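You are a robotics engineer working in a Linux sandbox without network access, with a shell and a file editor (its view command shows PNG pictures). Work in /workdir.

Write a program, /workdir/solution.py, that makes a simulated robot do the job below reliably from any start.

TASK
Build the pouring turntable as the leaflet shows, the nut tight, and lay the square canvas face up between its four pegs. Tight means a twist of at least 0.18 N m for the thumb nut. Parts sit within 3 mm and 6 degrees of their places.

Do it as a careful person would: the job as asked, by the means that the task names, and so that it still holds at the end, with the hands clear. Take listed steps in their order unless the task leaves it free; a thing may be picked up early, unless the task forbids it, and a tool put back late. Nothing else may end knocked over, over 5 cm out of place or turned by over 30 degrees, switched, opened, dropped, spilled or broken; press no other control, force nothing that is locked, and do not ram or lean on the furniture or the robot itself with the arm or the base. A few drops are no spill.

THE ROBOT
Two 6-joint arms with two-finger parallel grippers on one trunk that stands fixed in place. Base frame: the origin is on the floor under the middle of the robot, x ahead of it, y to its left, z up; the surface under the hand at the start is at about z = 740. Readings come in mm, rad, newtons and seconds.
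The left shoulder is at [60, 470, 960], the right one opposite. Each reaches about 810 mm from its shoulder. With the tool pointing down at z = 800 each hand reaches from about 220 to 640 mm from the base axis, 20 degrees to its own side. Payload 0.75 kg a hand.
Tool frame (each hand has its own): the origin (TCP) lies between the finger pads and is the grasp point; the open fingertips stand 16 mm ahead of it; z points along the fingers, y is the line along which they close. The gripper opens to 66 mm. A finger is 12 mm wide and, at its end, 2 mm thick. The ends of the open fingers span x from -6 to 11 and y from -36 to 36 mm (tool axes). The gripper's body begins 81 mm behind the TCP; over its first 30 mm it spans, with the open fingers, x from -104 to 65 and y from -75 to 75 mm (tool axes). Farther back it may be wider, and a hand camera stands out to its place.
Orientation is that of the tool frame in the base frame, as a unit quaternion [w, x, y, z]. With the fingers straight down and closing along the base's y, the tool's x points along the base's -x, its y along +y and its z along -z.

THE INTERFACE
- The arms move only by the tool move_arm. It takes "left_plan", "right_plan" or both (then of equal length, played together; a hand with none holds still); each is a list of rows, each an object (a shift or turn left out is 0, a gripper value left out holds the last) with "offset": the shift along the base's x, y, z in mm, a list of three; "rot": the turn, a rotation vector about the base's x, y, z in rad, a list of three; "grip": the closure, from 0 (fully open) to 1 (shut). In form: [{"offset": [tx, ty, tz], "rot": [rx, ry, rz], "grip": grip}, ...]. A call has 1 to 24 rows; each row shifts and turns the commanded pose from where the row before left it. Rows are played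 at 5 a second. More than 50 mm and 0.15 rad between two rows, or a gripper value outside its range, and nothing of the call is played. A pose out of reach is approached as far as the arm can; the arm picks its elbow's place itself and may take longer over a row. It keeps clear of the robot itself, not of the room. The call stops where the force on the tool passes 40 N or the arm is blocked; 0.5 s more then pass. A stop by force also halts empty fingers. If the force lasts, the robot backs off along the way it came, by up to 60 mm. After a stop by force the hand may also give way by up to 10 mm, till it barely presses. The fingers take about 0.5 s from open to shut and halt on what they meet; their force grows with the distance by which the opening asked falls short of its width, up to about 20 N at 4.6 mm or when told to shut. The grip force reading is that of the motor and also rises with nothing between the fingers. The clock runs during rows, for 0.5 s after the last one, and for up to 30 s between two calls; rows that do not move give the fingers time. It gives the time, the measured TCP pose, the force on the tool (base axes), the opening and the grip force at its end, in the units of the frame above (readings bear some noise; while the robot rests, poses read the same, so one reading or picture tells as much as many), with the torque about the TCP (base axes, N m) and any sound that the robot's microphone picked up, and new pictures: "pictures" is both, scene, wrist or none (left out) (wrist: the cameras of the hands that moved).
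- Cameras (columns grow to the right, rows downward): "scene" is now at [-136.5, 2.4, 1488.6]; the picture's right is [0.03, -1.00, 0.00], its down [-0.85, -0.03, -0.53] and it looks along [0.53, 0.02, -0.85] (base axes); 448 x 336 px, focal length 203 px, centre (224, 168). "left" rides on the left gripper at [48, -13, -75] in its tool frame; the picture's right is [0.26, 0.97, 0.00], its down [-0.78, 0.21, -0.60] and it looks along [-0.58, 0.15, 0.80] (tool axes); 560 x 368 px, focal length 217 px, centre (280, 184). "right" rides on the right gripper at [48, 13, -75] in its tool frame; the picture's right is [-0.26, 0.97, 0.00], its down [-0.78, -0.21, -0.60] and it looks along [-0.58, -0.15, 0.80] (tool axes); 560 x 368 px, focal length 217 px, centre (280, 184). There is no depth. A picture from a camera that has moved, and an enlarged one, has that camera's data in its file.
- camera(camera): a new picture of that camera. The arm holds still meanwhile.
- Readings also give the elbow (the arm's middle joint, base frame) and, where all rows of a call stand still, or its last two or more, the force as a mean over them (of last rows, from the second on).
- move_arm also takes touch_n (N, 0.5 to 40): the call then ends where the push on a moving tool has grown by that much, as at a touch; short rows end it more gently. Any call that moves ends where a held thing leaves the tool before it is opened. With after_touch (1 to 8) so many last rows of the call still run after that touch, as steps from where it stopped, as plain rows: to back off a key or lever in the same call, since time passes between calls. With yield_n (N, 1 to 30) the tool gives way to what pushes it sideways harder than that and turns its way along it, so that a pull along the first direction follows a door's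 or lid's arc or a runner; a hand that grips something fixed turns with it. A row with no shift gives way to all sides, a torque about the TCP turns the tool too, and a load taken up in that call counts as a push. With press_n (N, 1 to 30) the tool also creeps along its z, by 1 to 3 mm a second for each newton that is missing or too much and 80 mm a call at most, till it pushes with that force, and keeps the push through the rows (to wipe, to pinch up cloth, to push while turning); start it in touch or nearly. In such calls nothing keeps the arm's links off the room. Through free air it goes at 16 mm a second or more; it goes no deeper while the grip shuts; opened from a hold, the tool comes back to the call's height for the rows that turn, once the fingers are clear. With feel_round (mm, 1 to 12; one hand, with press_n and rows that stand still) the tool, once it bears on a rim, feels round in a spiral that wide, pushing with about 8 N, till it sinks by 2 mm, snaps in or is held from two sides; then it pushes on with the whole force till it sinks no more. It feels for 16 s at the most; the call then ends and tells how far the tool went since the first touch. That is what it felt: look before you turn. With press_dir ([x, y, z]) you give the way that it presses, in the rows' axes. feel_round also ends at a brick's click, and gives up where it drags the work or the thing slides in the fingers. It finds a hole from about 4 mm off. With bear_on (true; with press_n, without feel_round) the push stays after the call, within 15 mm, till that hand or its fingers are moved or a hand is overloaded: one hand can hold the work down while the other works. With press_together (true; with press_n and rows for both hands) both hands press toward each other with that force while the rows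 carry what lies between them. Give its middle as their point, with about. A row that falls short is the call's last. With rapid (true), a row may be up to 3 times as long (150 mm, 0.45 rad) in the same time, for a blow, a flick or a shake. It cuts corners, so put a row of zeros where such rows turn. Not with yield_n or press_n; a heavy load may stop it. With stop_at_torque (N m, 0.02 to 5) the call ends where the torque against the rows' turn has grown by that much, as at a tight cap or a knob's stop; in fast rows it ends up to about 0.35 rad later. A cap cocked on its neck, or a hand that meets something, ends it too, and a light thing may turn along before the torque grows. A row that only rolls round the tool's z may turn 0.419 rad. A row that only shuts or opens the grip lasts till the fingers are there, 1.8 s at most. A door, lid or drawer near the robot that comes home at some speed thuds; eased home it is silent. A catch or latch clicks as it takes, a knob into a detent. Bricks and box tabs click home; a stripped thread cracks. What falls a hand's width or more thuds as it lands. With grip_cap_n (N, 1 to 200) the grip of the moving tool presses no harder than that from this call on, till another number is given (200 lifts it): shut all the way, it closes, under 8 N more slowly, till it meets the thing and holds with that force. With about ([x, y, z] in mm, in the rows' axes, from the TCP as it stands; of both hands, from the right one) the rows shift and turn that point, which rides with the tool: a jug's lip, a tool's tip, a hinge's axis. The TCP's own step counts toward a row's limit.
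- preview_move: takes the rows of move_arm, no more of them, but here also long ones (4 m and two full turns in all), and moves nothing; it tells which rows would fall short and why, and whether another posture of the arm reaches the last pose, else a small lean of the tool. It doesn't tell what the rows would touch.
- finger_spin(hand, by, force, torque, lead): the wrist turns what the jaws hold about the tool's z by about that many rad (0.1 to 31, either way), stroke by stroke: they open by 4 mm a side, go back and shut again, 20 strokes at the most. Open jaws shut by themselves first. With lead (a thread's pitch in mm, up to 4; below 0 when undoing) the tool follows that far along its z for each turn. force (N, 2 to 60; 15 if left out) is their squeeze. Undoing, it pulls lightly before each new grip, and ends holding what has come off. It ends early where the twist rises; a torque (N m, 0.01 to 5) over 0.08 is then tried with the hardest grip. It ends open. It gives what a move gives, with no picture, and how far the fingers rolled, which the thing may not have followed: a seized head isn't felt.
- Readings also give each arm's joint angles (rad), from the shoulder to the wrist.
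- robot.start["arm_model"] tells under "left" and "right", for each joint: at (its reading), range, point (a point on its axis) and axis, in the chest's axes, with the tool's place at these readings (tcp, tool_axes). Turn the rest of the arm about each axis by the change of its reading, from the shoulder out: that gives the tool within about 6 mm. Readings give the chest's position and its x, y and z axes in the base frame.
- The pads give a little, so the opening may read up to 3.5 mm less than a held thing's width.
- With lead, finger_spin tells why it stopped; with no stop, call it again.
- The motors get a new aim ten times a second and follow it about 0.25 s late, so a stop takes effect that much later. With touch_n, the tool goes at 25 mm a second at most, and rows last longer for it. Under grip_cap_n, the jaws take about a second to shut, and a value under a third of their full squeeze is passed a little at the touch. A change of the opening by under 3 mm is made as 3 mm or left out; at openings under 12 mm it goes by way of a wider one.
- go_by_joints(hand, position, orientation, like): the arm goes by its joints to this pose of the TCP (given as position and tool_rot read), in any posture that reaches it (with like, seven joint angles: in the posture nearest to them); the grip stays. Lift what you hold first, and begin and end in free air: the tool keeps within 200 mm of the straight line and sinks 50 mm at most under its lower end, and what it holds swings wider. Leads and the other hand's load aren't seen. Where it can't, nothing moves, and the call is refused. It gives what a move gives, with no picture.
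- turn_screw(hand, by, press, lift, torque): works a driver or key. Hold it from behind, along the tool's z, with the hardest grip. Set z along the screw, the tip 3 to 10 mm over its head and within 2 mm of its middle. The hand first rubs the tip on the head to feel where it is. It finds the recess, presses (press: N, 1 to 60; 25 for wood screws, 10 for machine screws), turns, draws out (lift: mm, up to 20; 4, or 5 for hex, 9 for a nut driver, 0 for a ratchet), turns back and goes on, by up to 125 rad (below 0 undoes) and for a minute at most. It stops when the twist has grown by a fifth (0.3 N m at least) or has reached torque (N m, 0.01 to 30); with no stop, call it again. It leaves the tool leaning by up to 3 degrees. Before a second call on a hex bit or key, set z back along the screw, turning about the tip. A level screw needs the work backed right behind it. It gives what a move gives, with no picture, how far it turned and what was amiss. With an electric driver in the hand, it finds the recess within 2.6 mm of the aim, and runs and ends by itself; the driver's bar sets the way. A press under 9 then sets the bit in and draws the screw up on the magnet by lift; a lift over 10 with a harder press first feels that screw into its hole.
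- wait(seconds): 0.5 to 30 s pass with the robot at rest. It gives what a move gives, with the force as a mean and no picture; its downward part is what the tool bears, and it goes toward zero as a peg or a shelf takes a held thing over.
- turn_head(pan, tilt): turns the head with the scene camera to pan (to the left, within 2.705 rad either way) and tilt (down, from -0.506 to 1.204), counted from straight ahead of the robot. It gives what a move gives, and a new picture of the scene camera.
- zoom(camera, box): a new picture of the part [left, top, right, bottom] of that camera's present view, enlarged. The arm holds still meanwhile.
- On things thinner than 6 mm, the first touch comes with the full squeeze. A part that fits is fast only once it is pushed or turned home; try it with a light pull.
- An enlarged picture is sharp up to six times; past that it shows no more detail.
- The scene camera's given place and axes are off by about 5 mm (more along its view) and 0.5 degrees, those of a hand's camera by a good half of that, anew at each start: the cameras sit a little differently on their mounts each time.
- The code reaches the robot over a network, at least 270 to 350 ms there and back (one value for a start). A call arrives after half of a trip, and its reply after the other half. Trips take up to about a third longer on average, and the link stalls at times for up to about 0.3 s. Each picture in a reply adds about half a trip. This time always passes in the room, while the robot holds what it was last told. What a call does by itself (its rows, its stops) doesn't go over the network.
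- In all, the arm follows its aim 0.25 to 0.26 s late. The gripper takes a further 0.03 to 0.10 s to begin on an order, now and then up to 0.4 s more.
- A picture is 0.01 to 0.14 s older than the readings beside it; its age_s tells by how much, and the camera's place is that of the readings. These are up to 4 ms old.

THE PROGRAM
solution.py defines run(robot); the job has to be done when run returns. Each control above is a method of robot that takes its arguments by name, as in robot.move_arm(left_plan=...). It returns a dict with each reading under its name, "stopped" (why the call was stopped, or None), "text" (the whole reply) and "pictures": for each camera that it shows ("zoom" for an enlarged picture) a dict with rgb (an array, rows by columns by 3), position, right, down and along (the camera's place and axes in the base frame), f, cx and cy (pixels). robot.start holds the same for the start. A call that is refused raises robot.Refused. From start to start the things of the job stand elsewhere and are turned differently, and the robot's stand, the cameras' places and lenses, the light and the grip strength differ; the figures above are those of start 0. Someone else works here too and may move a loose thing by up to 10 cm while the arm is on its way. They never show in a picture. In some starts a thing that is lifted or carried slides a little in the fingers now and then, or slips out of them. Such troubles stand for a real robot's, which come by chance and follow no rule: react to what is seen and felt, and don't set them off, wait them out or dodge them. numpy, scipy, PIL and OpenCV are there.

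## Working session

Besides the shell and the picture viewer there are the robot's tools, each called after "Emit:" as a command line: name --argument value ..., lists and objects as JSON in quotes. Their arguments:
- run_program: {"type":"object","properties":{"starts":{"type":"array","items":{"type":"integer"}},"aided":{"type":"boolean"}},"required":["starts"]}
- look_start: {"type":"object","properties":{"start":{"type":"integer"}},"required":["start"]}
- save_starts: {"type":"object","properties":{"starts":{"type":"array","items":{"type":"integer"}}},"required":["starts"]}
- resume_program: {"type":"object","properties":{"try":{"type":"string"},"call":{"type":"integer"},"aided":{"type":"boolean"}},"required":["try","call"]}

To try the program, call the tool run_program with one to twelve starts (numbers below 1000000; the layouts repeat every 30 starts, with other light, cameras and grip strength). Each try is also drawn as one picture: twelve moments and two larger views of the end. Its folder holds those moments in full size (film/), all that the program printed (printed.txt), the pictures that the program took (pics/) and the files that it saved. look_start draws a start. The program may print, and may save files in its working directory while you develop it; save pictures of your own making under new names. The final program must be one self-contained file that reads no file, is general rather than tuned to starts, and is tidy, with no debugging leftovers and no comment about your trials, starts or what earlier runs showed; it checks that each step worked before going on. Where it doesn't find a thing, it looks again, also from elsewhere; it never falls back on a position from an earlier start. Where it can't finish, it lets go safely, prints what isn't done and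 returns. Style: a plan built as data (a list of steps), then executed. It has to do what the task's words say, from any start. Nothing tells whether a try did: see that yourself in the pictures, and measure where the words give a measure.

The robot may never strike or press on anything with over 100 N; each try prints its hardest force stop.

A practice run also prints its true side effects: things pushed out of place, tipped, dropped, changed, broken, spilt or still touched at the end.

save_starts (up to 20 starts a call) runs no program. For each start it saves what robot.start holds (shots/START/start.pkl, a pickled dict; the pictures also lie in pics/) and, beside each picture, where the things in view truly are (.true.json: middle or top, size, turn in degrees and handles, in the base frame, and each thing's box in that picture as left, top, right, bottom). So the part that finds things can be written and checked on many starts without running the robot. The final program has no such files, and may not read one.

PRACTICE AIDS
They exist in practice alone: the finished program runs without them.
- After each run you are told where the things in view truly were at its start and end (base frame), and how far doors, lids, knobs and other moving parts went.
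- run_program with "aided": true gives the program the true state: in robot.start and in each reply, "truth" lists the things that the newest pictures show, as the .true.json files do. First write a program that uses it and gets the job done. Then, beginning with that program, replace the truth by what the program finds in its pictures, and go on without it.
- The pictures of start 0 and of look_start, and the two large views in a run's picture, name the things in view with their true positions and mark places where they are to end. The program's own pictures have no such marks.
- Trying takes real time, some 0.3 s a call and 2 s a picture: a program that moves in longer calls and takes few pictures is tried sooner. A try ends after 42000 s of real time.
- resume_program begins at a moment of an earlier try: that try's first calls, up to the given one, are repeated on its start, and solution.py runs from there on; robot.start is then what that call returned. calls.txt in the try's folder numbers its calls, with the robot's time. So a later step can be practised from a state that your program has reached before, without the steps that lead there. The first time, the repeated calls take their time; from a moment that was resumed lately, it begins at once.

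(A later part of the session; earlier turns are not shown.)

```bash
cd /workdir && cp -r src src_064 && cat src/10_geometry.py src/20_arm.py src/30_shapes.py
```

```text
"""Builds the pouring turntable and lays the canvas between its pegs.

Lengths are in mm, angles in rad. A pose is a 4x4 matrix; a twist is (shift, turn).
One Kalman filter holds the arms' and cameras' calibration together with the poses of
all things; it is fed by fitting edge models of the things to the pictures.
"""
import contextlib
import itertools
import math
from dataclasses import dataclass, field, replace

import cv2
import numpy as np

TABLE, WALL = 740.0, -635.0     # the height of the table; how far the wall is to the right
SIDES = ("left", "right")


class Trouble(Exception):
    """A step did not work out."""


# ---------------------------------------------------------------- geometry

def rotation(vector):
    return cv2.Rodrigues(np.asarray(vector, float))[0]


def rotation_vector(R):
    w = np.array([R[2, 1] - R[1, 2], R[0, 2] - R[2, 0], R[1, 0] - R[0, 1]]) / 2
    sine, cosine = np.linalg.norm(w), (np.trace(R) - 1) / 2
    if sine < 1e-6:
        return w if cosine > 0 else cv2.Rodrigues(R.copy())[0].ravel()
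    return w / sine * math.atan2(sine, cosine)


def pose(R=None, t=(0, 0, 0)):
    T = np.eye(4)
    if R is not None:
        T[:3, :3] = R
    T[:3, 3] = t
    return T


def shift(x=0.0, y=0.0, z=0.0):
    return pose(t=(x, y, z))


def turn_x(a):
    c, s = math.cos(a), math.sin(a)
    return np.array([[1, 0, 0, 0], [0, c, -s, 0], [0, s, c, 0], [0, 0, 0, 1]])


def turn_y(a):
    c, s = math.cos(a), math.sin(a)
    return np.array([[c, 0, s, 0], [0, 1, 0, 0], [-s, 0, c, 0], [0, 0, 0, 1]])


def turn_z(a):
    c, s = math.cos(a), math.sin(a)
    return np.array([[c, -s, 0, 0], [s, c, 0, 0], [0, 0, 1, 0], [0, 0, 0, 1]])


def inverse(T):
    return pose(T[:3, :3].T, -T[:3, :3].T @ T[:3, 3])


def from_twist(x):
    return pose(rotation(x[3:]), x[:3])


def to_twist(T):
    return np.r_[T[:3, 3], rotation_vector(T[:3, :3])]


def step_between(A, B):
    """The shift and the turn, in base axes, that take pose A to pose B."""
    return np.r_[B[:3, 3] - A[:3, 3], rotation_vector(B[:3, :3] @ A[:3, :3].T)]


def stepped(T, step):
    return pose(rotation(step[3:]) @ T[:3, :3], T[:3, 3] + step[:3])


def adjoint(T):
    """Maps a twist in the frame T to the same motion in the frame that T is given in."""
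    R, (x, y, z) = T[:3, :3], T[:3, 3]
    A = np.zeros((6, 6))
    A[:3, :3] = A[3:, 3:] = R
    A[:3, 3:] = np.array([[0, -z, y], [z, 0, -x], [-y, x, 0]]) @ R
    return A


def apply(T, points):
    return np.asarray(points, float) @ T[:3, :3].T + T[:3, 3]


def from_quaternion(q):
    w, x, y, z = np.asarray(q, float) / np.linalg.norm(q)
    return np.array([[1 - 2 * (y * y + z * z), 2 * (x * y - w * z), 2 * (x * z + w * y)],
                     [2 * (x * y + w * z), 1 - 2 * (x * x + z * z), 2 * (y * z - w * x)],
                     [2 * (x * z - w * y), 2 * (y * z + w * x), 1 - 2 * (x * x + y * y)]])


def heading(T):
    return math.atan2(T[1, 0], T[0, 0])


def tilt(T):
    return math.acos(max(-1.0, min(1.0, T[2, 2])))


def wrap(angle, period=2 * math.pi):
    return (angle + period / 2) % period - period / 2


def backed_off(T, distance=55):
    """A pose of the tool, drawn back on the level against the way that it points."""
    return pose(t=-distance * T[:3, 2] * (1, 1, 0) / math.hypot(*T[:2, 2])) @ T


def apart(a, b):
    """Distance between two points or poses, seen from above."""
    a, b = (p[:2, 3] if np.ndim(p) == 2 else np.asarray(p[:2]) for p in (a, b))
    return float(np.linalg.norm(a - b))


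# ---------------------------------------------------------------- arms

class Kinematics:
    """One arm as the robot's own model has it."""

    JOINTS = [0, 1, 3, 4, 5, 6]
    AXES = [2, 1, 1, 2, 1, 2]
    CRANK, UPPER, FOREARM, HAND = 59.55, 300.0, 299.9, 199.8

    def __init__(self, start, side):
        model = start["arm_model"][side]
        self.shoulder = np.array(model["point"][1]) + start["chest position"]
        self.signs = np.array([-1, 1, 1, -1, 1, -1]) if side == "left" else np.ones(6)
        self.low, self.high = np.array(model["range"])[self.JOINTS].T

    def frames(self, q):
        """The frame of each joint, and last that of the tool."""
        turret = pose(t=self.shoulder) @ turn_z(q[0])
        upper = turret @ turn_y(q[1])
        elbow = upper @ shift(self.CRANK, 0, self.UPPER) @ turn_y(q[2])
        forearm = elbow @ shift(z=self.FOREARM) @ turn_z(q[3])
        wrist = forearm @ turn_y(q[4])
        flange = wrist @ turn_z(q[5])
        return [turret, upper, elbow, forearm, wrist, flange, flange @ shift(z=self.HAND)]

    def tool(self, q):
        return self.frames(q)[-1]

    def jacobian(self, q, origin=(0, 0, 0)):
        frames = np.array(self.frames(q)[:6])
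        axes = frames[np.arange(6), :3, self.AXES]
        return np.vstack([np.cross(frames[:, :3, 3] - origin, axes).T, axes.T])

    def solve(self, T):
        """Joint angles for a tool pose, with the elbow up and the wrist not flipped; None if too far."""
        x, y, z = T[:3, 3] - self.HAND * T[:3, 2] - self.shoulder
        upper, crank = math.hypot(self.CRANK, self.UPPER), math.atan2(self.CRANK, self.UPPER)
        cosine = (x * x + y * y + z * z - upper ** 2 - self.FOREARM ** 2) / (2 * upper * self.FOREARM)
        if abs(cosine) > 1:
            return None
        bend = math.acos(cosine)
        q0, q2 = math.atan2(y, x), bend + crank
        q1 = (math.atan2(math.hypot(x, y), z) - crank
              - math.atan2(self.FOREARM * math.sin(bend), upper + self.FOREARM * cosine))
        M = (turn_z(q0) @ turn_y(q1 + q2)).T @ T
        return np.array([q0, q1, q2, math.atan2(M[1, 2], M[0, 2]), tilt(M), math.atan2(M[2, 1], -M[2, 0])])

    def margin(self, q):
        """How far the joints stay from their ends, and the elbow and the wrist from being straight."""
        return min((q - self.low).min(), (self.high - q).min(), q[2] - 0.4, q[4] - 0.2)

    def refine(self, q, T):
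        """The coarse joint readings, sharpened by the tool's pose."""
        weights = np.array([20, 20, 20, 1500, 1500, 1500.0])
        here = self.tool(q)
        J = self.jacobian(q, here[:3, 3]) * weights[:, None]
        return q + np.linalg.solve(J.T @ J + 1000.0 ** 2 * np.eye(6), J.T @ (step_between(here, T) * weights))


class Arm:
    """Drives one arm in its joints, allowing for how far each soft joint trails its command."""

    GIVE = np.array([6.3, 6.3, 6.3, 15, 15, 15]) * 1e-3                             # rad per N m
    BAND = np.array([[-3, -16, -7, 0, 0, 0], [3, 7, 4.5, 0, 0, 0]]) * 1e-3          # the lead that overcomes friction
    SAG, SAG_AT = 5.4, (0, 0, -126)     # the weight that the motors leave to the joints' springs, and where on the tool

    def __init__(self, robot, side):
        self.robot, self.side = robot, side
        self.kinematics = Kinematics(robot.start, side)
        self.read(robot.start)

    def read(self, reply):
        get = lambda name: reply[f"{self.side}_{name}"]
        joints = np.array(get("joint angles"))[Kinematics.JOINTS] * self.kinematics.signs
        self.q = self.kinematics.refine(joints, pose(from_quaternion(get("tool_rot")), get("position")))
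        self.gap = get("finger_gap")
        self.force, self.torque = np.array(get("force")), np.array(get("torque"))
        wrist = self.kinematics.frames(self.q)[4][:3, 3]
        self.lead = -self.GIVE * (self.kinematics.jacobian(self.q, wrist).T @ np.r_[self.force / 1000, self.torque])

    @property
    def twist(self):
        """The torque with which the last joint turns the tool clockwise, with that joint's friction."""
        return -self.torque @ self.kinematics.tool(self.q)[:3, 2]

    def lead_for(self, q, force, at):
        """The lead with which the arm pushes with this force at a point of the tool."""
        return self.GIVE * (np.asarray(force) / 1000 @ self.kinematics.jacobian(q, apply(self.kinematics.tool(q), at))[:3])

    def command(self, q):
        """The pose to command for these joint angles."""
        return self.kinematics.tool(q + self.lead_for(q, (0, 0, self.SAG), self.SAG_AT))

    def rows(self, path, speed):
        """Rows through the joint angles in path, each of speed mm at most."""
        rows = []
        for a, b in itertools.pairwise(path):
            count, excess = 0, max(np.abs(b - a).max() / 0.1, 1)
            while excess >= 1:
                count = math.ceil(max(count, 1) * excess)
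                steps = np.array([step_between(*pair)
                                  for pair in itertools.pairwise(map(self.command, np.linspace(a, b, count + 1)))])
                excess = (np.linalg.norm(steps.reshape(-1, 2, 3), axis=2) / (speed, 0.12)).max() - 0.15
            rows += [{"offset": step[:3].tolist(), "rot": step[3:].tolist()} for step in steps]
        return rows

    def play(self, rows, **options):
        """Plays rows; gives the reason if they were stopped."""
        for first in range(0, len(rows), 24):
            reply = self.robot.move_arm(**{f"{self.side}_plan": rows[first:first + 24]}, **options)
            self.read(reply)
            if reply["stopped"]:
                return reply["stopped"]
        return None

    def drive(self, path, speed=35.0, **options):
        """Goes through the joint angles in path."""
        before, lead = self.q, np.clip(self.lead, *self.BAND)
        aims = [before + self.lead]
        for q in path:
            lead = np.where(np.abs(q - before) > 0.0015, np.where(q < before, *self.BAND), lead)
            aims.append(q + lead)
            before = q
        return self.play(self.rows(aims, speed), **options)

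    def relax(self):
        """Takes the commanded pose back till the arm pushes on nothing."""
        for _ in range(3):
            self.play(self.rows([self.q + 0.65 * self.lead, self.q], 15.0))
            if np.abs(self.lead[:3]).max() < 0.006:
                break

# ---------------------------------------------------------------- shapes

@dataclass
class Circle:
    radius: float
    z: float
    x: float = 0.0

    @property
    def length(self):
        return 2 * math.pi * self.radius

    def sample(self, s, eye):
        c, n = np.cos(2 * np.pi * s), np.sin(2 * np.pi * s)
        return np.c_[self.x + self.radius * c, self.radius * n, 0 * s + self.z], np.c_[-n, c, 0 * s]


@dataclass
class Line:
    a: tuple
    b: tuple

    @property
    def length(self):
        return math.dist(self.a, self.b)

    def sample(self, s, eye):
        along = np.subtract(self.b, self.a)
        return self.a + np.outer(s, along), np.tile(along / self.length, (len(s), 1))


@dataclass
class Cylinder:
    """An upright cylinder; as an edge, its two flanks."""
    radius: float
    low: float
    high: float

    @property
    def length(self):
        return 2 * (self.high - self.low)

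    def sample(self, s, eye):
        half = math.acos(min(1.0, self.radius / max(math.hypot(eye[0], eye[1]), 1e-6)))
        angle = math.atan2(eye[1], eye[0]) + half * (-1.0) ** np.arange(len(s))
        points = np.c_[self.radius * np.cos(angle), self.radius * np.sin(angle),
                       self.low + s * (self.high - self.low)]
        return points, np.tile([0, 0, 1.0], (len(s), 1))

    def hides(self, points, rays, grow):
        with np.errstate(all="ignore"):
            a, b = ((z - points[:, 2]) / rays[:, 2] for z in (self.low - grow, self.high + grow))
            rr, rp = (rays[:, :2] ** 2).sum(1), (rays[:, :2] * points[:, :2]).sum(1)
            root = np.sqrt(rp ** 2 - rr * ((points[:, :2] ** 2).sum(1) - (self.radius + grow) ** 2))
            enter = np.maximum(np.minimum(a, b), (-rp - root) / rr)
            leave = np.minimum(np.maximum(a, b), (-rp + root) / rr)
            return np.maximum(enter, 0) < np.minimum(leave, 1)

    def distance(self, points):
        out = np.c_[np.hypot(points[:, 0], points[:, 1]) - self.radius,
                    np.maximum(self.low - points[:, 2], points[:, 2] - self.high)]
        return np.linalg.norm(np.maximum(out, 0), axis=1) + np.minimum(out.max(1), 0)


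class Convex:
    """The points p with normal . p <= offset for each of its faces."""

    def __init__(self, faces):
        faces = np.array(faces, float)
        faces /= np.linalg.norm(faces[:, :3], axis=1)[:, None]
        self.normals, self.offsets = faces[:, :3], faces[:, 3]

    def hides(self, points, rays, grow):
        rate = rays @ self.normals.T
        rate[np.abs(rate) < 1e-9] = 1e-9
        cross = (self.offsets + grow - points @ self.normals.T) / rate
        return np.where(rate < 0, cross, 0).max(1).clip(0) < np.where(rate > 0, cross, 1).min(1).clip(None, 1)

    def distance(self, points):
        return (points @ self.normals.T - self.offsets).max(1)


def box(x0, x1, y0, y1, z0, z1):
    return Convex([(-1, 0, 0, -x0), (1, 0, 0, x1), (0, -1, 0, -y0), (0, 1, 0, y1),
                   (0, 0, -1, -z0), (0, 0, 1, z1)])


def rectangle(x0, x1, y0, y1, z):
    corners = [(x0, y0, z), (x1, y0, z), (x1, y1, z), (x0, y1, z), (x0, y0, z)]
    return [Line(a, b) for a, b in itertools.pairwise(corners)]


@dataclass
class Shape:
    """A thing in its own frame, whose origin lies in the middle of its underside."""
    edges: list
    solids: list
    colour: str = ""
    face: tuple = ()        # the face that shows the colour: half length, half width, height
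    inner: float = 0.0      # within this radius that face shows something else
    period: float = 0.0     # the turn after which it looks the same; 0 for a round thing
    height: float = 0.0
    rests: tuple = ()       # the tilts at which it may lie when it has fallen
    reverse: str = ""       # the shape that it has the look of when it is upside down

    @property
    def radius(self):
        return math.hypot(*self.face[:2]) if self.period else self.face[0]

    @property
    def middle(self):
        """The height of the middle of the body that has the face."""
        return (self.face[2] + (0 if self.period else self.solids[0].low)) / 2

    def covers(self, x, y, grow=0.0):
        """Which places lie on the face, widened by grow."""
        if self.period:
            return (np.abs(x) <= self.face[0] + grow) & (np.abs(y) <= self.face[1] + grow)
        return np.hypot(x, y) <= self.face[0] + grow


def slab(half_length, half_width, height, colour, period=math.pi):
    extent = (-half_length, half_length, -half_width, half_width)
    return Shape(rectangle(*extent, height), [box(*extent, 0, height)], colour,
                 (half_length, half_width, height), period=period, height=height)


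def ring(radius, height, bore, colour, **more):
    return Shape([Circle(radius, height), Circle(bore, height)], [Cylinder(radius, 0, height)], colour,
                 (radius, radius, height), bore, height=height, **more)


HOLE_REACH = 82.0       # from the middle of a cross arm to its end holes
END_HOLES = [Circle(4.3, 14, x) for x in (-HOLE_REACH, HOLE_REACH)]
ARM_RESTS = (0.07, 0.18, 0.32, math.pi)

SHAPES = {
    "foot": Shape([Circle(70, 10), Circle(70, 0), Circle(12, 24), Circle(12, 30), Cylinder(12, 24, 30),
                   Cylinder(5, 30, 60.5), Circle(5, 60.5), Circle(3.5, 62)],
                  [Cylinder(70, 0, 10), Cylinder(50, 10, 14.5), Cylinder(30, 14.5, 19.5), Cylinder(12, 19.5, 30),
                   Cylinder(5, 30, 60.5), Cylinder(3.5, 60.5, 62)], "dark", (70, 70, 20), 14, height=62),
    "bearing": ring(17.5, 11, 5.3, "grey", rests=(0.5, 1.0)),
    "hub": Shape([Circle(24, 28), Circle(24, 0), Cylinder(24, 0, 28), Cylinder(4, 28, 50), Circle(3, 51)],
                 [Cylinder(24, 0, 28), Cylinder(4, 28, 50)], "dark", (24, 24, 28), 6, height=51,
                 rests=(1.57, 2.3)),
    "stud": Shape([Cylinder(4, 28, 50), Circle(3, 51)], [Cylinder(4, 28, 50), Cylinder(3, 50, 51)], face=(5, 5, 51), height=51),
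    "blue arm": Shape(rectangle(-100, -15.6, -15, 15, 14) + rectangle(15.6, 100, -15, 15, 14) + END_HOLES
                      + [Circle(4.5, 6.7)] + [Line((-100, y, 0), (100, y, 0)) for y in (-15, 15)]
                      + [Line((-15.6, y, 6.7), (15.6, y, 6.7)) for y in (-15, 15)],
                      [box(-100, -15.6, -15, 15, 0, 14), box(15.6, 100, -15, 15, 0, 14),
                       box(-16, 16, -15, 15, 0, 6.7)], "blue", (100, 15, 14), 6, math.pi, 14, ARM_RESTS, "pink arm"),
    "pink arm": Shape(rectangle(-100, 100, -15, 15, 14) + END_HOLES + [Circle(4.5, 14)],
                      [box(-100, 100, -15, 15, 0, 14)], "pink", (100, 15, 14), 6, math.pi, 14, ARM_RESTS, "blue arm"),
    "washer": ring(12, 2, 4.3, "grey", rests=(0.55,)),
    "nut": ring(13.8, 11, 4.25, "brass", rests=(0.5, 1.0), reverse="nut"),
    "peg": Shape([Circle(14, 24), Circle(14, 12), Cylinder(14, 12, 24), Cylinder(6, 24, 34), Circle(6, 34),
                  Circle(6, 24), Circle(2, 38), Cylinder(4, 1, 12), Circle(3.5, 0)],
                 [Cylinder(14, 12, 24), Cylinder(6, 24, 34), Cylinder(4, 0, 12), Cylinder(2, 34, 38)],
                 "yellow", (14, 14, 24), height=38, rests=(0.45, 0.84, 1.57, 2.24)),
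    "canvas": Shape(rectangle(-75, 75, -75, 75, 17) + rectangle(-75, 75, -75, 75, 0)
                    + [Line((x, y, 0), (x, y, 17)) for x in (-75, 75) for y in (-75, 75)],
                    [box(-75, 75, -75, 75, 0, 17)], "white", (75, 75, 17), 0, math.pi / 2, 17),
    "stand": slab(30, 65, 40, "wood"),
    "peg block": slab(105, 20, 16, "wood"),
    "washer board": slab(55, 28, 8, "wood"),
    "rib": slab(4, 21, 8, "wood"),
    "leaflet": Shape([Line((0, -210, 4), (0, 210, 4))] + [Line((0, y, 4), (143, y, 264)) for y in (-210, 210)],
                     [Convex([(-260, 0, 143, 143 * 4), (1, 0, 0, 195), (0, -1, 0, 210), (0, 1, 0, 210),
                              (0, 0, 1, 266)])], "grey", (30, 210, 4), period=2 * math.pi, height=266),
    "spinning hand": Shape([], [Cylinder(35, 85, 145), Cylinder(62, 145, 180), Cylinder(82, 180, 198),
                                Cylinder(110, 198, 400)], face=(110, 110, 0), height=400),
    "deck": Shape([], [box(-400, 178, -700, 700, 0, 96)], face=(2000, 2000, 0)),
}


def gripper_shape(gap):
    """A gripper in the tool's frame, with the edges of its fingertips."""
    edges = []
    solids = [box(-33, 33, -75, 75, -115, -81), box(38, 63, -25, 25, -100, -86),
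              box(-104, -45, -26, 26, -165, -98), box(-40, 40, -40, 40, -235, -115)]
    for s in (-1, 1):
        y = gap / 2
        inner, outer = np.array([-2.5, s * y, 16]), np.array([7.2, s * (y + 1.5), 16])
        edges += [Line(inner, (7.2, s * y, 16)),
                  Line(inner, inner + 25 * np.array([-0.34, s * 0.095, -1])),
                  Line(outer, outer + 25 * np.array([0.2, s * 0.435, -1]))]
        solids.append(Convex([(0, 0, 1, 16), (0, 0, -1, 80), (0, -s, 0, -y),
                              (0, s, 0.435, y + 1.5 + 0.435 * 16),
                              (-1, 0, 0.34, 2.5 + 0.34 * 16), (1, 0, 0.2, 7.2 + 0.2 * 16)]))
        solids.append(box(0, 30, *sorted((s * (y + 10), s * (y + 45))), -81, -49))
    return Shape(edges, solids, face=(110, 110, 0), height=235)


def lattice(*ranges):
    """Points on the surface of a box that is given as (from, to, count) for each axis."""
    points = np.stack(np.meshgrid(*(np.linspace(*r) for r in ranges)), -1).reshape(-1, 3)
    return points[((points == points.min(0)) | (points == points.max(0))).any(1)]


def finger_points(gap):
    sections = []
    for back, s in itertools.product((0, 4, 9, 15, 22, 30, 39, 49, 60, 72, 85), (-1, 1)):
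        wide = min(back, 64)
        sections.append(lattice((-2.7 - 0.34 * wide, 7.4 + 0.2 * wide + 8 * (back > 60), 4),
                                (s * gap / 2, s * (gap / 2 + 2 + 0.435 * wide), 2 if back < 20 else 3),
                                (16 - back, 16 - back, 1)))
    return np.vstack(sections)


def body_points(side):
    """The gripper's rail, its two cameras and the wrist, in the tool's frame."""
    y = -13 if side == "left" else 13
    return np.vstack([lattice((-33, 33, 5), (-75, 75, 11), (-115, -81, 3)),
                      lattice((38, 63, 3), (y - 12, y + 12, 3), (-92, -66, 3)),
                      lattice((-104, -45, 5), (-26, 26, 4), (-165, -98, 4)),
                      lattice((-40, 40, 4), (-40, 40, 4), (-235, -115, 6))])


def shape_points(shape):
    """Points all over a thing's edges."""
    counts = [max(4, int(edge.length / 9)) for edge in shape.edges]
    points = np.vstack([edge.sample((np.arange(n) + 0.5) / n, (1e3, 0, 0))[0]
                        for edge, n in zip(shape.edges, counts)])
    top = points[points[:, 2] == shape.face[2]]
    return np.vstack([points, top * [1, 1, 0]]) if len(shape.solids) == 1 else points


def lying(shape, angle):
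    """The pose of a thing that lies tipped by this angle, with its body over the origin."""
    rise = shape.face[0] * math.sin(angle) + (shape.face[2] - shape.middle) * abs(math.cos(angle))
    return shift(z=rise) @ turn_y(angle) @ shift(z=-shape.middle)
```

```bash
cd /workdir && cat src/50_world.py src/60_hand.py
```

```text
# ---------------------------------------------------------------- the estimate of the world

class Frame:
    """A pose, known up to a twist in its own axes, that rides on a parent frame."""

    def __init__(self, world, parent, local, spread):
        self.world, self.parent, self.local = world, parent, local
        self.slots = world.add(self, spread)

    @property
    def pose(self):
        return self.local if self.parent is None else self.parent.pose @ self.local

    def jacobian(self):
        """How the frame moves, as a twist in the base frame, with each entry of the filter."""
        J = np.zeros((6, len(self.world.covariance))) if self.parent is None else self.parent.jacobian()
        J[:, self.slots] += adjoint(self.pose)
        return J

    def correct(self, change):
        self.local = self.local @ from_twist(change)


class Flange:
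    """Where an arm truly ends: its base is shifted and its joints read off by fixed amounts."""

    def __init__(self, world, arm):
        self.world, self.arm, self.local = world, arm, np.zeros(9)
        self.slots = world.add(self, [5, 5, 5, 0.012, 0.015, 0.025, 0.045, 0.045, 0.05])
        self.key = self.known = None

    def state(self):
        key = (self.arm.q.tobytes(), self.local.tobytes())
        if key != self.key:
            q, base = self.arm.q + self.local[3:], self.local[:3]
            self.key = key
            self.known = pose(t=base) @ self.arm.kinematics.tool(q), self.arm.kinematics.jacobian(q, -base)
        return self.known

    @property
    def pose(self):
        return self.state()[0]

    def jacobian(self):
        J = np.zeros((6, len(self.world.covariance)))
        J[:, self.slots] = np.c_[np.eye(6)[:, :3], self.state()[1]]
        return J

    def correct(self, change):
        self.local = self.local + change


class Thing(Frame):
    def __init__(self, world, name, shape, parent=None):
        super().__init__(world, parent, np.eye(4), np.zeros(6))
        self.name, self.shape, self.known = name, shape, parent is not None
        self.makes_way = parent is not None     # true of a gripper that is not busy

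    @property
    def root(self):
        """The lowest of the things that this one is mounted on."""
        return self.parent.root if isinstance(self.parent, Thing) else self


@dataclass
class Match:
    """How a thing's model fits a picture."""
    score: float = 0.0
    seen: float = 0.0       # the share of its edges that is in view
    surprise: float = 0.0   # how far it is from where it was expected, in standard deviations
    good: bool = False
    pose: np.ndarray = None

    def __bool__(self):
        return bool(self.good)


class World:
    """The Kalman filter over all frames."""

    def __init__(self):
        self.frames, self.things, self.covariance = [], [], np.zeros((0, 0))

    def add(self, frame, spread):
        old = len(self.covariance)
        self.covariance = np.pad(self.covariance, (0, len(spread)))
        self.covariance[old:, old:] = np.diag(np.square(spread))
        self.frames.append(frame)
        if isinstance(frame, Thing):
            self.things.append(frame)
        return slice(old, old + len(spread))

    def loosen(self, frame, spread, axes=None):
        """Adds doubt about a frame; axes is the pose, in that frame, in which spread is meant."""
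        A = np.eye(len(spread)) if axes is None else adjoint(axes)
        self.covariance[frame.slots, frame.slots] += A @ np.diag(np.square(spread)) @ A.T

    def put(self, thing, parent, local, spread, axes=None):
        """Gives a thing a new place, forgetting the old one."""
        thing.parent, thing.local, thing.known = parent, local, True
        self.covariance[thing.slots] = self.covariance[:, thing.slots] = 0
        self.loosen(thing, spread, axes)

    def hand_over(self, thing, parent):
        """Lets a thing ride on another frame from where it is."""
        T, J = thing.pose, thing.jacobian()
        F = np.eye(len(self.covariance))
        F[thing.slots] = adjoint(inverse(T)) @ (J if parent is None else J - parent.jacobian())
        self.covariance = F @ self.covariance @ F.T
        thing.parent, thing.local = parent, T if parent is None else inverse(parent.pose) @ T

    def pin(self, thing, axis, value, spread):
        """Takes in that one coordinate of a thing on its parent is known."""
        column = self.covariance[:, thing.slots.start + axis]
        gain = column / (column[thing.slots.start + axis] + spread ** 2)
        self.covariance = self.covariance - np.outer(gain, column)
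        self.restore(self.snapshot(), gain * (value - thing.local[axis, 3]))

    def fade(self, frame, spread, keep):
        """Lets a frame's estimate fade toward none, with that spread."""
        frame.local = from_twist(keep * to_twist(frame.local))
        self.covariance[frame.slots] *= keep
        self.covariance[:, frame.slots] *= keep
        self.loosen(frame, np.array(spread) * math.sqrt(1 - keep ** 2))

    def snapshot(self):
        return [frame.local for frame in self.frames]

    def restore(self, snapshot, change=None):
        for frame, local in zip(self.frames, snapshot):
            frame.local = local
            if change is not None:
                frame.correct(change[frame.slots])

    @staticmethod
    def relative(thing, other):
        """How the thing moves against another frame, in its own axes, with each entry of the filter."""
        return adjoint(inverse(thing.pose)) @ (thing.jacobian() - other.jacobian())

    def in_sight(self, view, points, skip=()):
        """Which points of the base frame are in the picture and not behind something."""
        camera = view.camera.pose
        visible = view.shows(apply(inverse(camera), points))
        for other in self.things:
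            if other in skip or not other.known or not visible.any():
                continue
            back = inverse(other.pose)
            near, eye = apply(back, points[visible]), apply(back, camera[:3, 3])
            rays = eye - near
            share = np.clip(-(near * rays).sum(1) / (rays * rays).sum(1), 0, 1)
            if np.linalg.norm(near + share[:, None] * rays, axis=1).min() > other.shape.radius + other.shape.height:
                continue
            grow = 1.0 if other.name == "gripper" else -0.12
            visible[visible] = ~np.any([solid.hides(near, rays, grow) for solid in other.shape.solids], 0)
        return visible

    def outline(self, view, thing):
        """Points and tangents of the thing's edges that should be seen, and their share of all."""
        shape, flip = thing.shape, np.eye(4)
        if shape.reverse and apply(inverse(thing.pose), view.camera.pose[:3, 3])[2] < 0:
            shape, flip = SHAPES[shape.reverse], shift(z=shape.height) @ turn_x(math.pi)
        eye = apply(inverse(thing.pose @ flip), view.camera.pose[:3, 3])
        density = view.focal / max(np.linalg.norm(eye), 30) / 4
        counts = [int(np.clip(edge.length * density, 4, 70)) for edge in shape.edges]
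        samples = [edge.sample((np.arange(n) + 0.5) / n, eye) for edge, n in zip(shape.edges, counts)]
        points, tangents = (np.vstack(part) for part in zip(*samples))
        if thing.name == "gripper":
            facing = np.ones(len(points), bool)
        else:
            facing = ~np.any([solid.hides(points, eye - points, -0.12) for solid in shape.solids], 0)
        lengths = np.repeat([edge.length / n for edge, n in zip(shape.edges, counts)], counts)[facing]
        points, tangents = apply(flip, points[facing]), tangents[facing] @ flip[:3, :3].T
        visible = self.in_sight(view, apply(thing.pose, points), skip=[thing])
        return points[visible], tangents[visible], lengths[visible].sum() / (lengths.sum() + 1e-9)

    @staticmethod
    def linearise(view, M, points, tangents):
        """Pixels and normals of edge points, and how the pixels move with a twist of the thing."""
        at = apply(M, points)
        lens = np.zeros((len(at), 2, 3))
        lens[:, 0, 0] = lens[:, 1, 1] = 1
        lens[:, :, 2] = -at[:, :2] / at[:, 2:]
        lens = lens * (view.focal / at[:, 2])[:, None, None] @ M[:3, :3]
        along = np.einsum("nij,nj->ni", lens, tangents)
        normals = np.c_[-along[:, 1], along[:, 0]] / (np.linalg.norm(along, axis=1)[:, None] + 1e-9)
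        motion = np.concatenate([lens, np.cross(points[:, None], lens)], axis=2)
        return view.project(at), normals, motion, np.einsum("ni,nij->nj", normals, motion)

    @staticmethod
    def sweep(view, pixels, normals, motion, rows, doubt):
        """Searches the likely twists on a grid; gives the best and the grid's step in pixels."""
        values, vectors = np.linalg.eigh(doubt)
        root = vectors * np.sqrt(np.maximum(values, 0))
        _, spreads, ways = np.linalg.svd(rows @ root / math.sqrt(len(rows)), full_matrices=False)
        spreads, ways = spreads[:6], ways[:6]
        if spreads[0] < 1.5:
            return None, 0.0
        step = 1.5
        while np.prod(2 * np.floor(3.2 * spreads / step) + 1) > 6000:
            step *= 1.25
        ranges = [np.arange(-n, n + 1) * step / max(s, 1e-9)
                  for s, n in zip(spreads, np.floor(3.2 * spreads / step))]
        grid = np.stack(np.meshgrid(*ranges), -1).reshape(-1, len(ranges))
        grid = grid[np.linalg.norm(grid, axis=1) < 3.6]
        twists = grid @ ways @ root.T
        some = np.linspace(0, len(pixels) - 1, min(len(pixels), 200)).astype(int)
        moved = pixels[some] + np.einsum("nij,kj->kni", motion[some], twists)
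        support = view.edge_support(moved, normals[some], min(6, max(1, round(step * 0.6))))
        return twists[(support - 0.006 * (grid ** 2).sum(1)).argmax()], step

    def align(self, view, things):
        """Finds roughly how a camera stands, from all these things at once."""
        for _ in range(3):
            parts = []
            for thing in things:
                points, tangents, _ = self.outline(view, thing)
                if len(points) >= 8:
                    M, H = inverse(view.camera.pose) @ thing.pose, self.relative(thing, view.camera)
                    pixels, normals, motion, rows = self.linearise(view, M, points, tangents)
                    parts.append((pixels, normals, motion @ H, rows @ H))
            if len(parts) < 3:
                return
            pixels, normals, motion, rows = map(np.concatenate, zip(*parts))
            P = self.covariance
            if ((rows @ P) * rows).sum(1).mean() < 4 ** 2:
                return
            change, step = self.sweep(view, pixels, normals, motion, rows, P)
            information = rows.T @ rows / len(rows) / (0.7 * step) ** 2
            self.restore(self.snapshot(), change)
            P = np.linalg.solve(np.eye(len(P)) + P @ information, P)
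            self.covariance = (P + P.T) / 2

    def fit(self, view, thing, search=None, commit=True):
        """Fits the thing's edges to a picture and, if they fit, learns from it.

        search is the spread of the search in the thing's axes, if not that of the filter.
        """
        points, tangents, seen = self.outline(view, thing)
        if len(points) < 12 or (thing.parent is None and seen < (0.08 if search is None else 0.15)):
            return Match()
        eye = apply(inverse(thing.pose), view.camera.pose[:3, 3])
        pixel = np.linalg.norm(eye) / view.focal
        size = min(thing.shape.radius, 40)
        slack = np.diag([0.05 ** 2 + (0.15 * pixel) ** 2] * 3 + [(0.1 / size) ** 2 + (0.3 * pixel / size) ** 2] * 3)
        slack[:3, :3] += np.outer(eye, eye) * ((0.02 ** 2 + (0.15 * pixel) ** 2) / size ** 2)
        slack += np.diag(np.square(view.camera.SLACK))
        before, P = self.snapshot(), self.covariance
        change, own = np.zeros(len(P)), np.zeros(6)
        H = self.relative(thing, view.camera)
        doubt = H @ P @ H.T + slack if search is None else np.diag(np.square(search))
        spreads, sweeps = [2.5, 1.8, 1.3, 1.0, 1.0], 3
        while spreads:
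            M = inverse(view.camera.pose) @ thing.pose @ from_twist(own)
            pixels, normals, motion, rows = self.linearise(view, M, points, tangents)
            twist, step = self.sweep(view, pixels, normals, motion, rows, doubt) if sweeps else (None, 0)
            if twist is not None:
                information = rows.T @ rows / len(rows) / (0.4 * step) ** 2
                pull = information @ twist
                doubt = doubt @ np.linalg.inv(np.eye(6) + information / 4 @ doubt)
                sweeps -= 1
            else:
                sweeps, spread = 0, spreads.pop(0)
                distance, weight = view.nearest_edges(pixels, normals, spread)
                information = rows.T @ (rows * weight[:, None]) / spread ** 2
                pull = rows.T @ (weight * distance) / spread ** 2
            H = self.relative(thing, view.camera)
            prior = H @ P @ H.T + slack
            gain = np.linalg.inv(np.eye(6) + information @ prior)
            push = gain @ (pull + information @ (H @ change + own))
            change, own = P @ H.T @ push, slack @ push
            self.restore(before, change)
            if sweeps or len(spreads) == 3:
                points, tangents, _ = self.outline(view, thing)
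                if len(points) < 12:
                    self.restore(before)
                    return Match(seen=seen)
        match = Match(float(weight.mean()), seen, math.sqrt(max(push @ prior @ push, 0)), pose=thing.pose)
        any_colour = thing.shape.colour in METALS and (search is None or match.score > 0.72)
        match.good = match.score > 0.33 and match.surprise < 6 and (any_colour or self.has_colour(view, thing, search is not None))
        if match.good and commit:
            P = P - P @ H.T @ gain @ information @ H @ P
            self.covariance = (P + P.T) / 2
        else:
            self.restore(before)
        return match

    def has_colour(self, view, thing, sought):
        """Whether a thing shows its colour. One that is merely followed passes if its face is out of sight."""
        shape = thing.shape
        if not shape.colour or thing.name == "leaflet":
            return True
        x, y = np.mgrid[-1:1:11j, -1:1:11j].reshape(2, -1) * np.array(shape.face[:2])[:, None]
        on_face = shape.covers(x, y, -1.5) & (np.hypot(x, y) > shape.inner + 1)
        points = apply(thing.pose, np.c_[x, y, 0 * x + shape.face[2]][on_face])
        seen = self.in_sight(view, points)
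        if sought and seen.sum() < 6:
            seen = self.in_sight(view, points, [thing])
        return not sought if seen.sum() < 6 else shows_colour(view.colours(points[seen]), shape.colour, False).mean() > 0.4

    def notch_evidence(self, view, arm, T):
        """How much better the middle of a cross arm at this pose fits a notch than a plain face."""
        face = T if tilt(T) < math.pi / 2 else T @ shift(z=14) @ turn_x(math.pi)
        edges = [Line((-13, y, 0), (13, y, 0)) for y in (-15, 15)] + [Circle(4.5, 0)]
        points, tangents = map(np.vstack, zip(*(edge.sample(np.arange(12) / 12, None) for edge in edges)))
        supports = []
        for level in (face @ shift(z=6.7), face @ shift(z=14)):
            pixels, normals, *_ = self.linearise(view, inverse(view.camera.pose) @ level, points, tangents)
            supports.append(view.nearest_edges(pixels, normals, 1.2)[1])
        return np.mean((supports[0] - supports[1]) * self.in_sight(view, apply(face @ shift(z=10), points), [arm]))

    def balance(self, view):
        """Sets a picture's colour gains by the bare table; False if too little of it is seen."""
        camera = view.camera.pose
        pixels = np.mgrid[0.05:0.95:24j, 0.05:0.95:16j].reshape(2, -1).T * view.size
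        rays = np.c_[(pixels - view.centre) / view.focal, np.ones(len(pixels))] @ camera[:3, :3].T
        rays = rays[rays[:, 2] < -0.1]
        points = camera[:3, 3] + rays * ((TABLE + 0.5 - camera[2, 3]) / rays[:, 2:])
        points = points[(np.abs(points[:, 0] - 410) < 210) & (np.abs(points[:, 1]) < 480)]
        points = points[self.in_sight(view, points)]
        if len(points) < 30:
            return False
        view.gains = np.ones(3)
        view.gains = np.array([140, 95, 65]) / np.maximum(np.median(view.colours(points), 0), 5)
        return True

    def candidates(self, view, thing, level, support):
        """Places at which a thing that stands on that level might be, by its colour, best first."""
        shape = thing.shape
        cell = 1.5 if shape.radius < 30 else 3.0
        x, y = np.mgrid[150:798:cell, -552:552:cell]
        points = np.stack([x, y, np.full(x.shape, level + shape.face[2] + 0.5)], -1)
        eye, stride = view.camera.pose[:3, 3], round(6 / cell)
        some = points[stride // 2::stride, stride // 2::stride]
        rays = some.reshape(-1, 3) - eye
        ground = [other for other in self.things if other.shape.colour == "wood"
                  or support and other.root is support.root and other.shape.colour != shape.colour]
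        valid = self.in_sight(view, eye + rays * (TABLE - eye[2]) / rays[:, 2:], skip=ground + [thing])
        valid &= view.focal > 0.42 * np.linalg.norm(rays, axis=1)
        valid = np.kron(valid.reshape(some.shape[:2]), np.ones((stride, stride), bool)).ravel()
        points = points.reshape(-1, 3)
        valid[valid] = view.shows(apply(inverse(view.camera.pose), points[valid]))
        if valid.sum() < 50:
            return []
        hit = np.zeros(x.size, np.float32)
        hit[valid] = shows_colour(view.colours(points[valid]), shape.colour, True)
        if hit.sum() * cell ** 2 < 0.5 * shape.face[0] * shape.face[1]:
            return []
        hit, valid = hit.reshape(x.shape), valid.reshape(x.shape).astype(np.float32)
        rim = min(20, 0.3 * shape.radius + 3)
        half = int((shape.radius + 2 * rim) / cell)
        u, v = np.mgrid[-half:half + 1, -half:half + 1] * cell
        best, yaws = np.full(x.shape, -1.0), np.zeros(x.shape)
        angles = np.arange(0, shape.period, 8 / shape.radius) if shape.period else [0.0]
        for yaw in np.arange(-0.5, 0.5, 0.03) if thing.name == "leaflet" else angles:
            a, b = u * math.cos(yaw) + v * math.sin(yaw), v * math.cos(yaw) - u * math.sin(yaw)
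            inside = shape.covers(a, b) & (np.hypot(a, b) >= shape.inner)
            around = shape.covers(a, b, rim + 2) & ~shape.covers(a, b, 2)
            if thing.name == "leaflet":
                inside, around = inside & (a > 0), (inside & (a < -3)) | (around & (a > 0) & (a < shape.face[0]))
            (sum_in, seen_in), (sum_out, seen_out) = (
                [cv2.filter2D(image, -1, (mask / mask.sum()).astype(np.float32), borderType=cv2.BORDER_CONSTANT)
                 for image in (hit, valid)] for mask in (inside, around))
            score = sum_in / (seen_in + 0.03) - 0.8 * sum_out / (seen_out + 0.03)
            score = np.where(seen_in > 0.45, score, -1)
            yaws[score > best] = yaw
            best = np.maximum(best, score)
        found = []
        while len(found) < 4 and best.max() > 0.3:
            at = np.unravel_index(best.argmax(), best.shape)
            found.append(shift(x[at], y[at], level) @ turn_z(yaws[at]))
            best[np.hypot(x - x[at], y - y[at]) < shape.radius] = -1
        return found


# ---------------------------------------------------------------- cameras and hands

PAD = np.array([1.8, 0.0, 12.0])    # the middle of the pads' gripping part, in the tool's frame
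LIGHT_PRESS = {"press_n": 3, "press_dir": [0, 0, -1]}


class Camera(Frame):
    """A camera, a little off its given mount."""

    SLACK = [4, 4, 1, 0.01, 0.01, 0.02]     # how far a fit to one of its pictures may be off

    def __init__(self, world, robot, name, parent, local, spread):
        super().__init__(world, parent, local, spread)
        self.robot, self.name, self.gains = robot, name, np.ones(3)
        self.wide = View(robot.start["pictures"][name], self)

    def frame_points(self, points, border):
        """The part of the picture that holds these points."""
        pixels, size = self.wide.project(apply(inverse(self.pose), points)), self.wide.size
        low, high = np.clip(pixels.min(0) - border, 0, size), np.clip(pixels.max(0) + border, 0, size)
        extent = size * min(0.999, max(0.25, *((high - low) / size)))
        corner = np.clip((low + high - extent) / 2, 0, size - extent - 1e-3)
        return np.r_[corner, corner + extent]

    def shoot(self, part=None):
        if part is None:
            reply = self.robot.camera(camera=self.name)
        else:
            reply = self.robot.zoom(camera=self.name, box=part.tolist())
        picture = next(iter(reply["pictures"].values()))
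        self.note(camera_pose(picture))
        view = View(picture, self)
        if self.world.balance(view):
            self.gains = view.gains
        view.gains = self.gains
        return view

    def note(self, given):
        """Takes over the pose that the robot gives with a picture."""
        self.parent.local = given


class HandCamera(Camera):
    """It is placed by the arm's own readings, which are steadier than the pose given with a picture."""

    SLACK = [0] * 6

    def __init__(self, world, robot, arm, tool):
        self.arm, self.last = arm, arm.q
        mount = inverse(arm.kinematics.tool(arm.q)) @ camera_pose(robot.start["pictures"][arm.side])
        super().__init__(world, robot, arm.side, tool, mount, [3, 3, 3, 0.007, 0.007, 0.007])

    def note(self, given):
        self.world.fade(self.parent, Hand.PLAY, math.exp(-0.03 - np.linalg.norm(self.arm.q - self.last) / 3))
        self.last = self.arm.q


class Hand:
    """An arm with its gripper and camera, handled by the poses that it truly takes."""

    PLAY = [1, 1, 1, 0.003, 0.003, 0.003]    # what the arm's calibration leaves unexplained
    OPEN = 66.0

    def __init__(self, world, robot, side):
        self.world, self.side, self.sign = world, side, 1 if side == "left" else -1
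        self.arm = Arm(robot, side)
        self.kinematics = self.arm.kinematics
        self.flange = Flange(world, self.arm)
        self.tool = Frame(world, self.flange, np.eye(4), self.PLAY)
        self.camera = HandCamera(world, robot, self.arm, self.tool)
        self.gripper = Thing(world, "gripper", gripper_shape(self.arm.gap), self.tool)
        self.body, self.squeezing = body_points(side), False
        self.held = self.hold = None
        self.mishaps = []       # the poses in which something went wrong

    def true_pose(self, q):
        return pose(t=self.flange.local[:3]) @ self.kinematics.tool(q + self.flange.local[3:]) @ self.tool.local

    def joints_for(self, T):
        """The joint readings at which the tool truly has this pose; None if it cannot."""
        q = self.kinematics.solve(pose(t=-self.flange.local[:3]) @ T @ inverse(self.tool.local))
        if q is None:
            return None
        q = q - self.flange.local[3:]
        return q if self.kinematics.margin(q) > 0.02 else None

    def joints_toward(self, T):
        """As joints_for, but drawn in toward the shoulder as far as is needed."""
        inward = -turn_z(self.bearing_of(T))[:3, 0]
        for pull in range(0, 200, 10):
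            q = self.joints_for(pose(t=pull * inward) @ T)
            if q is not None:
                return q
        return None

    def bearing_of(self, T):
        """The direction from the shoulder to a pose, seen from above."""
        x, y = T[:2, 3] - self.kinematics.shoulder[:2]
        return math.atan2(y, x)

    def reach_to(self, T):
        return apart(T, self.kinematics.shoulder)

    def mishaps_near(self, T):
        steps = (step_between(T, other) for other in self.mishaps)
        return sum(np.linalg.norm(step[:3]) < 50 and np.linalg.norm(step[3:]) < 0.4 for step in steps)

    def cloud(self, gap, load=None):
        """Points on the hand and its load in the tool's frame, each with the room that it needs."""
        points = np.vstack([finger_points(gap), self.body])
        margins = np.minimum(1.2 + 0.07 * (16 - points[:, 2]), 10)
        if load is not None:
            carried = apply(load.local, shape_points(load.shape))
            points, margins = np.vstack([points, carried]), np.r_[margins, np.full(len(carried), 2.0)]
        return points, margins

    def set_gap(self, gap):
        self.squeezing = gap == 0
        if abs(gap - self.arm.gap) > 1:
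            self.arm.play([{"grip": float(np.clip(1 - gap / self.OPEN, 0, 1))}, {}])
            self.gripper.shape = gripper_shape(self.arm.gap)

    def follow(self, path, speed=35.0, gap=None, **options):
        """Goes through these joint angles, and makes sure that nothing stopped it."""
        if gap is not None:
            self.set_gap(gap)
        stopped = self.arm.drive(path, speed, **options)
        if stopped:
            raise Trouble(f"the {self.side} hand was stopped: {stopped}")

    def go(self, goal, speed=12.0, **options):
        """Goes straight to a pose."""
        step = step_between(self.tool.pose, goal)
        count = math.ceil(max(np.linalg.norm(step[:3]) / 20, np.linalg.norm(step[3:]) / 0.1, 1))
        path = [self.joints_toward(stepped(self.tool.pose, share * step)) for share in np.arange(1, count + 1) / count]
        if any(q is None for q in path):
            raise Trouble(f"the {self.side} hand does not reach there")
        self.follow(path, speed, **options)

    def rise(self, height):
        self.go(shift(z=height) @ self.tool.pose)

    def withdraw(self):
        """Takes a hand that is down among the things out: up with a load, else back along its fingers."""
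        T = self.tool.pose
        if T[2, 3] < TABLE + 150:
            goal = shift(z=45) @ T if self.held else backed_off(T) if T[2, 2] > -0.6 else T @ shift(z=-50)
            self.nudge(goal[:3, 3] - T[:3, 3])

    def nudge(self, move, turn=(0, 0, 0), speed=8.0):
        """Shifts and turns the tool a little."""
        q = self.arm.q + self.flange.local[3:]
        J = self.kinematics.jacobian(q, self.kinematics.tool(q)[:3, 3])
        weights = np.array([1, 1, 1, 200, 200, 200])
        change = np.linalg.solve((J.T * weights ** 2) @ J + 9 * np.eye(6), (J.T * weights ** 2) @ np.r_[move, turn])
        self.follow([self.arm.q + change], speed)

    def trim(self, move, sink=0.0):
        """Shifts the fingertips sideways by the wrist alone, which sticks least, while the arm sinks."""
        axis, move = self.tool.pose[:3, 2], np.clip(move[:2], -8, 8)
        move = np.r_[move, -(move @ axis[:2]) / axis[2]]
        stopped = self.arm.play([{"offset": (move - (0, 0, sink)).tolist(),
                                  "rot": (np.cross(axis, move) / Kinematics.HAND).tolist()}])
        if stopped:
            raise Trouble(f"the {self.side} hand was stopped: {stopped}")

    def roll(self, angle, **options):
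        """Rolls the last joint alone to this angle; gives the reason if it was stopped."""
        axis = self.arm.command(self.arm.q + self.arm.lead)[:3, 2]
        count = math.ceil(abs(angle - self.arm.q[5]) / 0.14) or 1
        return self.arm.play([{"rot": ((angle - self.arm.q[5]) / count * axis).tolist()}] * count, **options)

    def touch_down(self):
        """Brings the fingertips lightly onto what is just under them."""
        self.arm.play([{}] * 6, **LIGHT_PRESS)

    def feel_in(self):
        """Feels round for the hole under the held thing."""
        self.arm.play([{}], feel_round=3, **LIGHT_PRESS)
        self.arm.relax()

    def push(self, goal, force):
        """Goes to a pose, pushes there with this force and eases off; gives how far it stayed above the pose."""
        q = self.joints_for(goal)
        if q is None:
            raise Trouble(f"the {self.side} hand cannot push there")
        self.follow([q] + [q + self.arm.lead_for(q, force, PAD)] * 5, speed=4)
        short = self.tool.pose[2, 3] - goal[2, 3]
        dlog('   push', step_between(goal, self.tool.pose)[:3], self.arm.force)
        self.arm.relax()
        return short

    def haul(self, goal):
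        """Goes to a pose against a drag, leading by as much as that takes."""
        self.go(goal, speed=8)
        for _ in range(4):
            short = step_between(self.tool.pose, goal)[:3] * (1, 1, 0)
            if np.linalg.norm(short) < 8 or np.linalg.norm(self.arm.force) > 26:
                return
            way = short / np.linalg.norm(short)
            lead = self.arm.lead_for(self.arm.q, min(8, 0.3 * np.linalg.norm(short)) * way, PAD)
            dlog('   haul', short, self.arm.force)
            self.arm.play(self.arm.rows([self.arm.q + self.arm.lead, self.arm.q + self.arm.lead + lead], 6))

    def hover(self, goal, within=2.5):
        """Corrects the tool's pose with the whole arm, ending on a way down."""
        for _ in range(3):
            error = step_between(self.tool.pose, goal)
            if math.hypot(*error[:2]) < within and -3 < error[2] < 2 and np.linalg.norm(error[3:]) < 0.02:
                return
            self.nudge(error[:3] * 0.9, error[3:])

    def settle(self, goal, within=0.8):
        """Brings the tool down to a goal that is near; gives the shift that is left."""
        for _ in range(8):
            error = step_between(self.tool.pose, goal)[:3]
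            if math.hypot(*error[:2]) < within and error[2] > -0.9 or self.arm.force[2] > 11:
                break
            self.trim(0.85 * error, np.clip(-0.8 * error[2], 0, 4))
        return step_between(self.tool.pose, goal)[:3]
```

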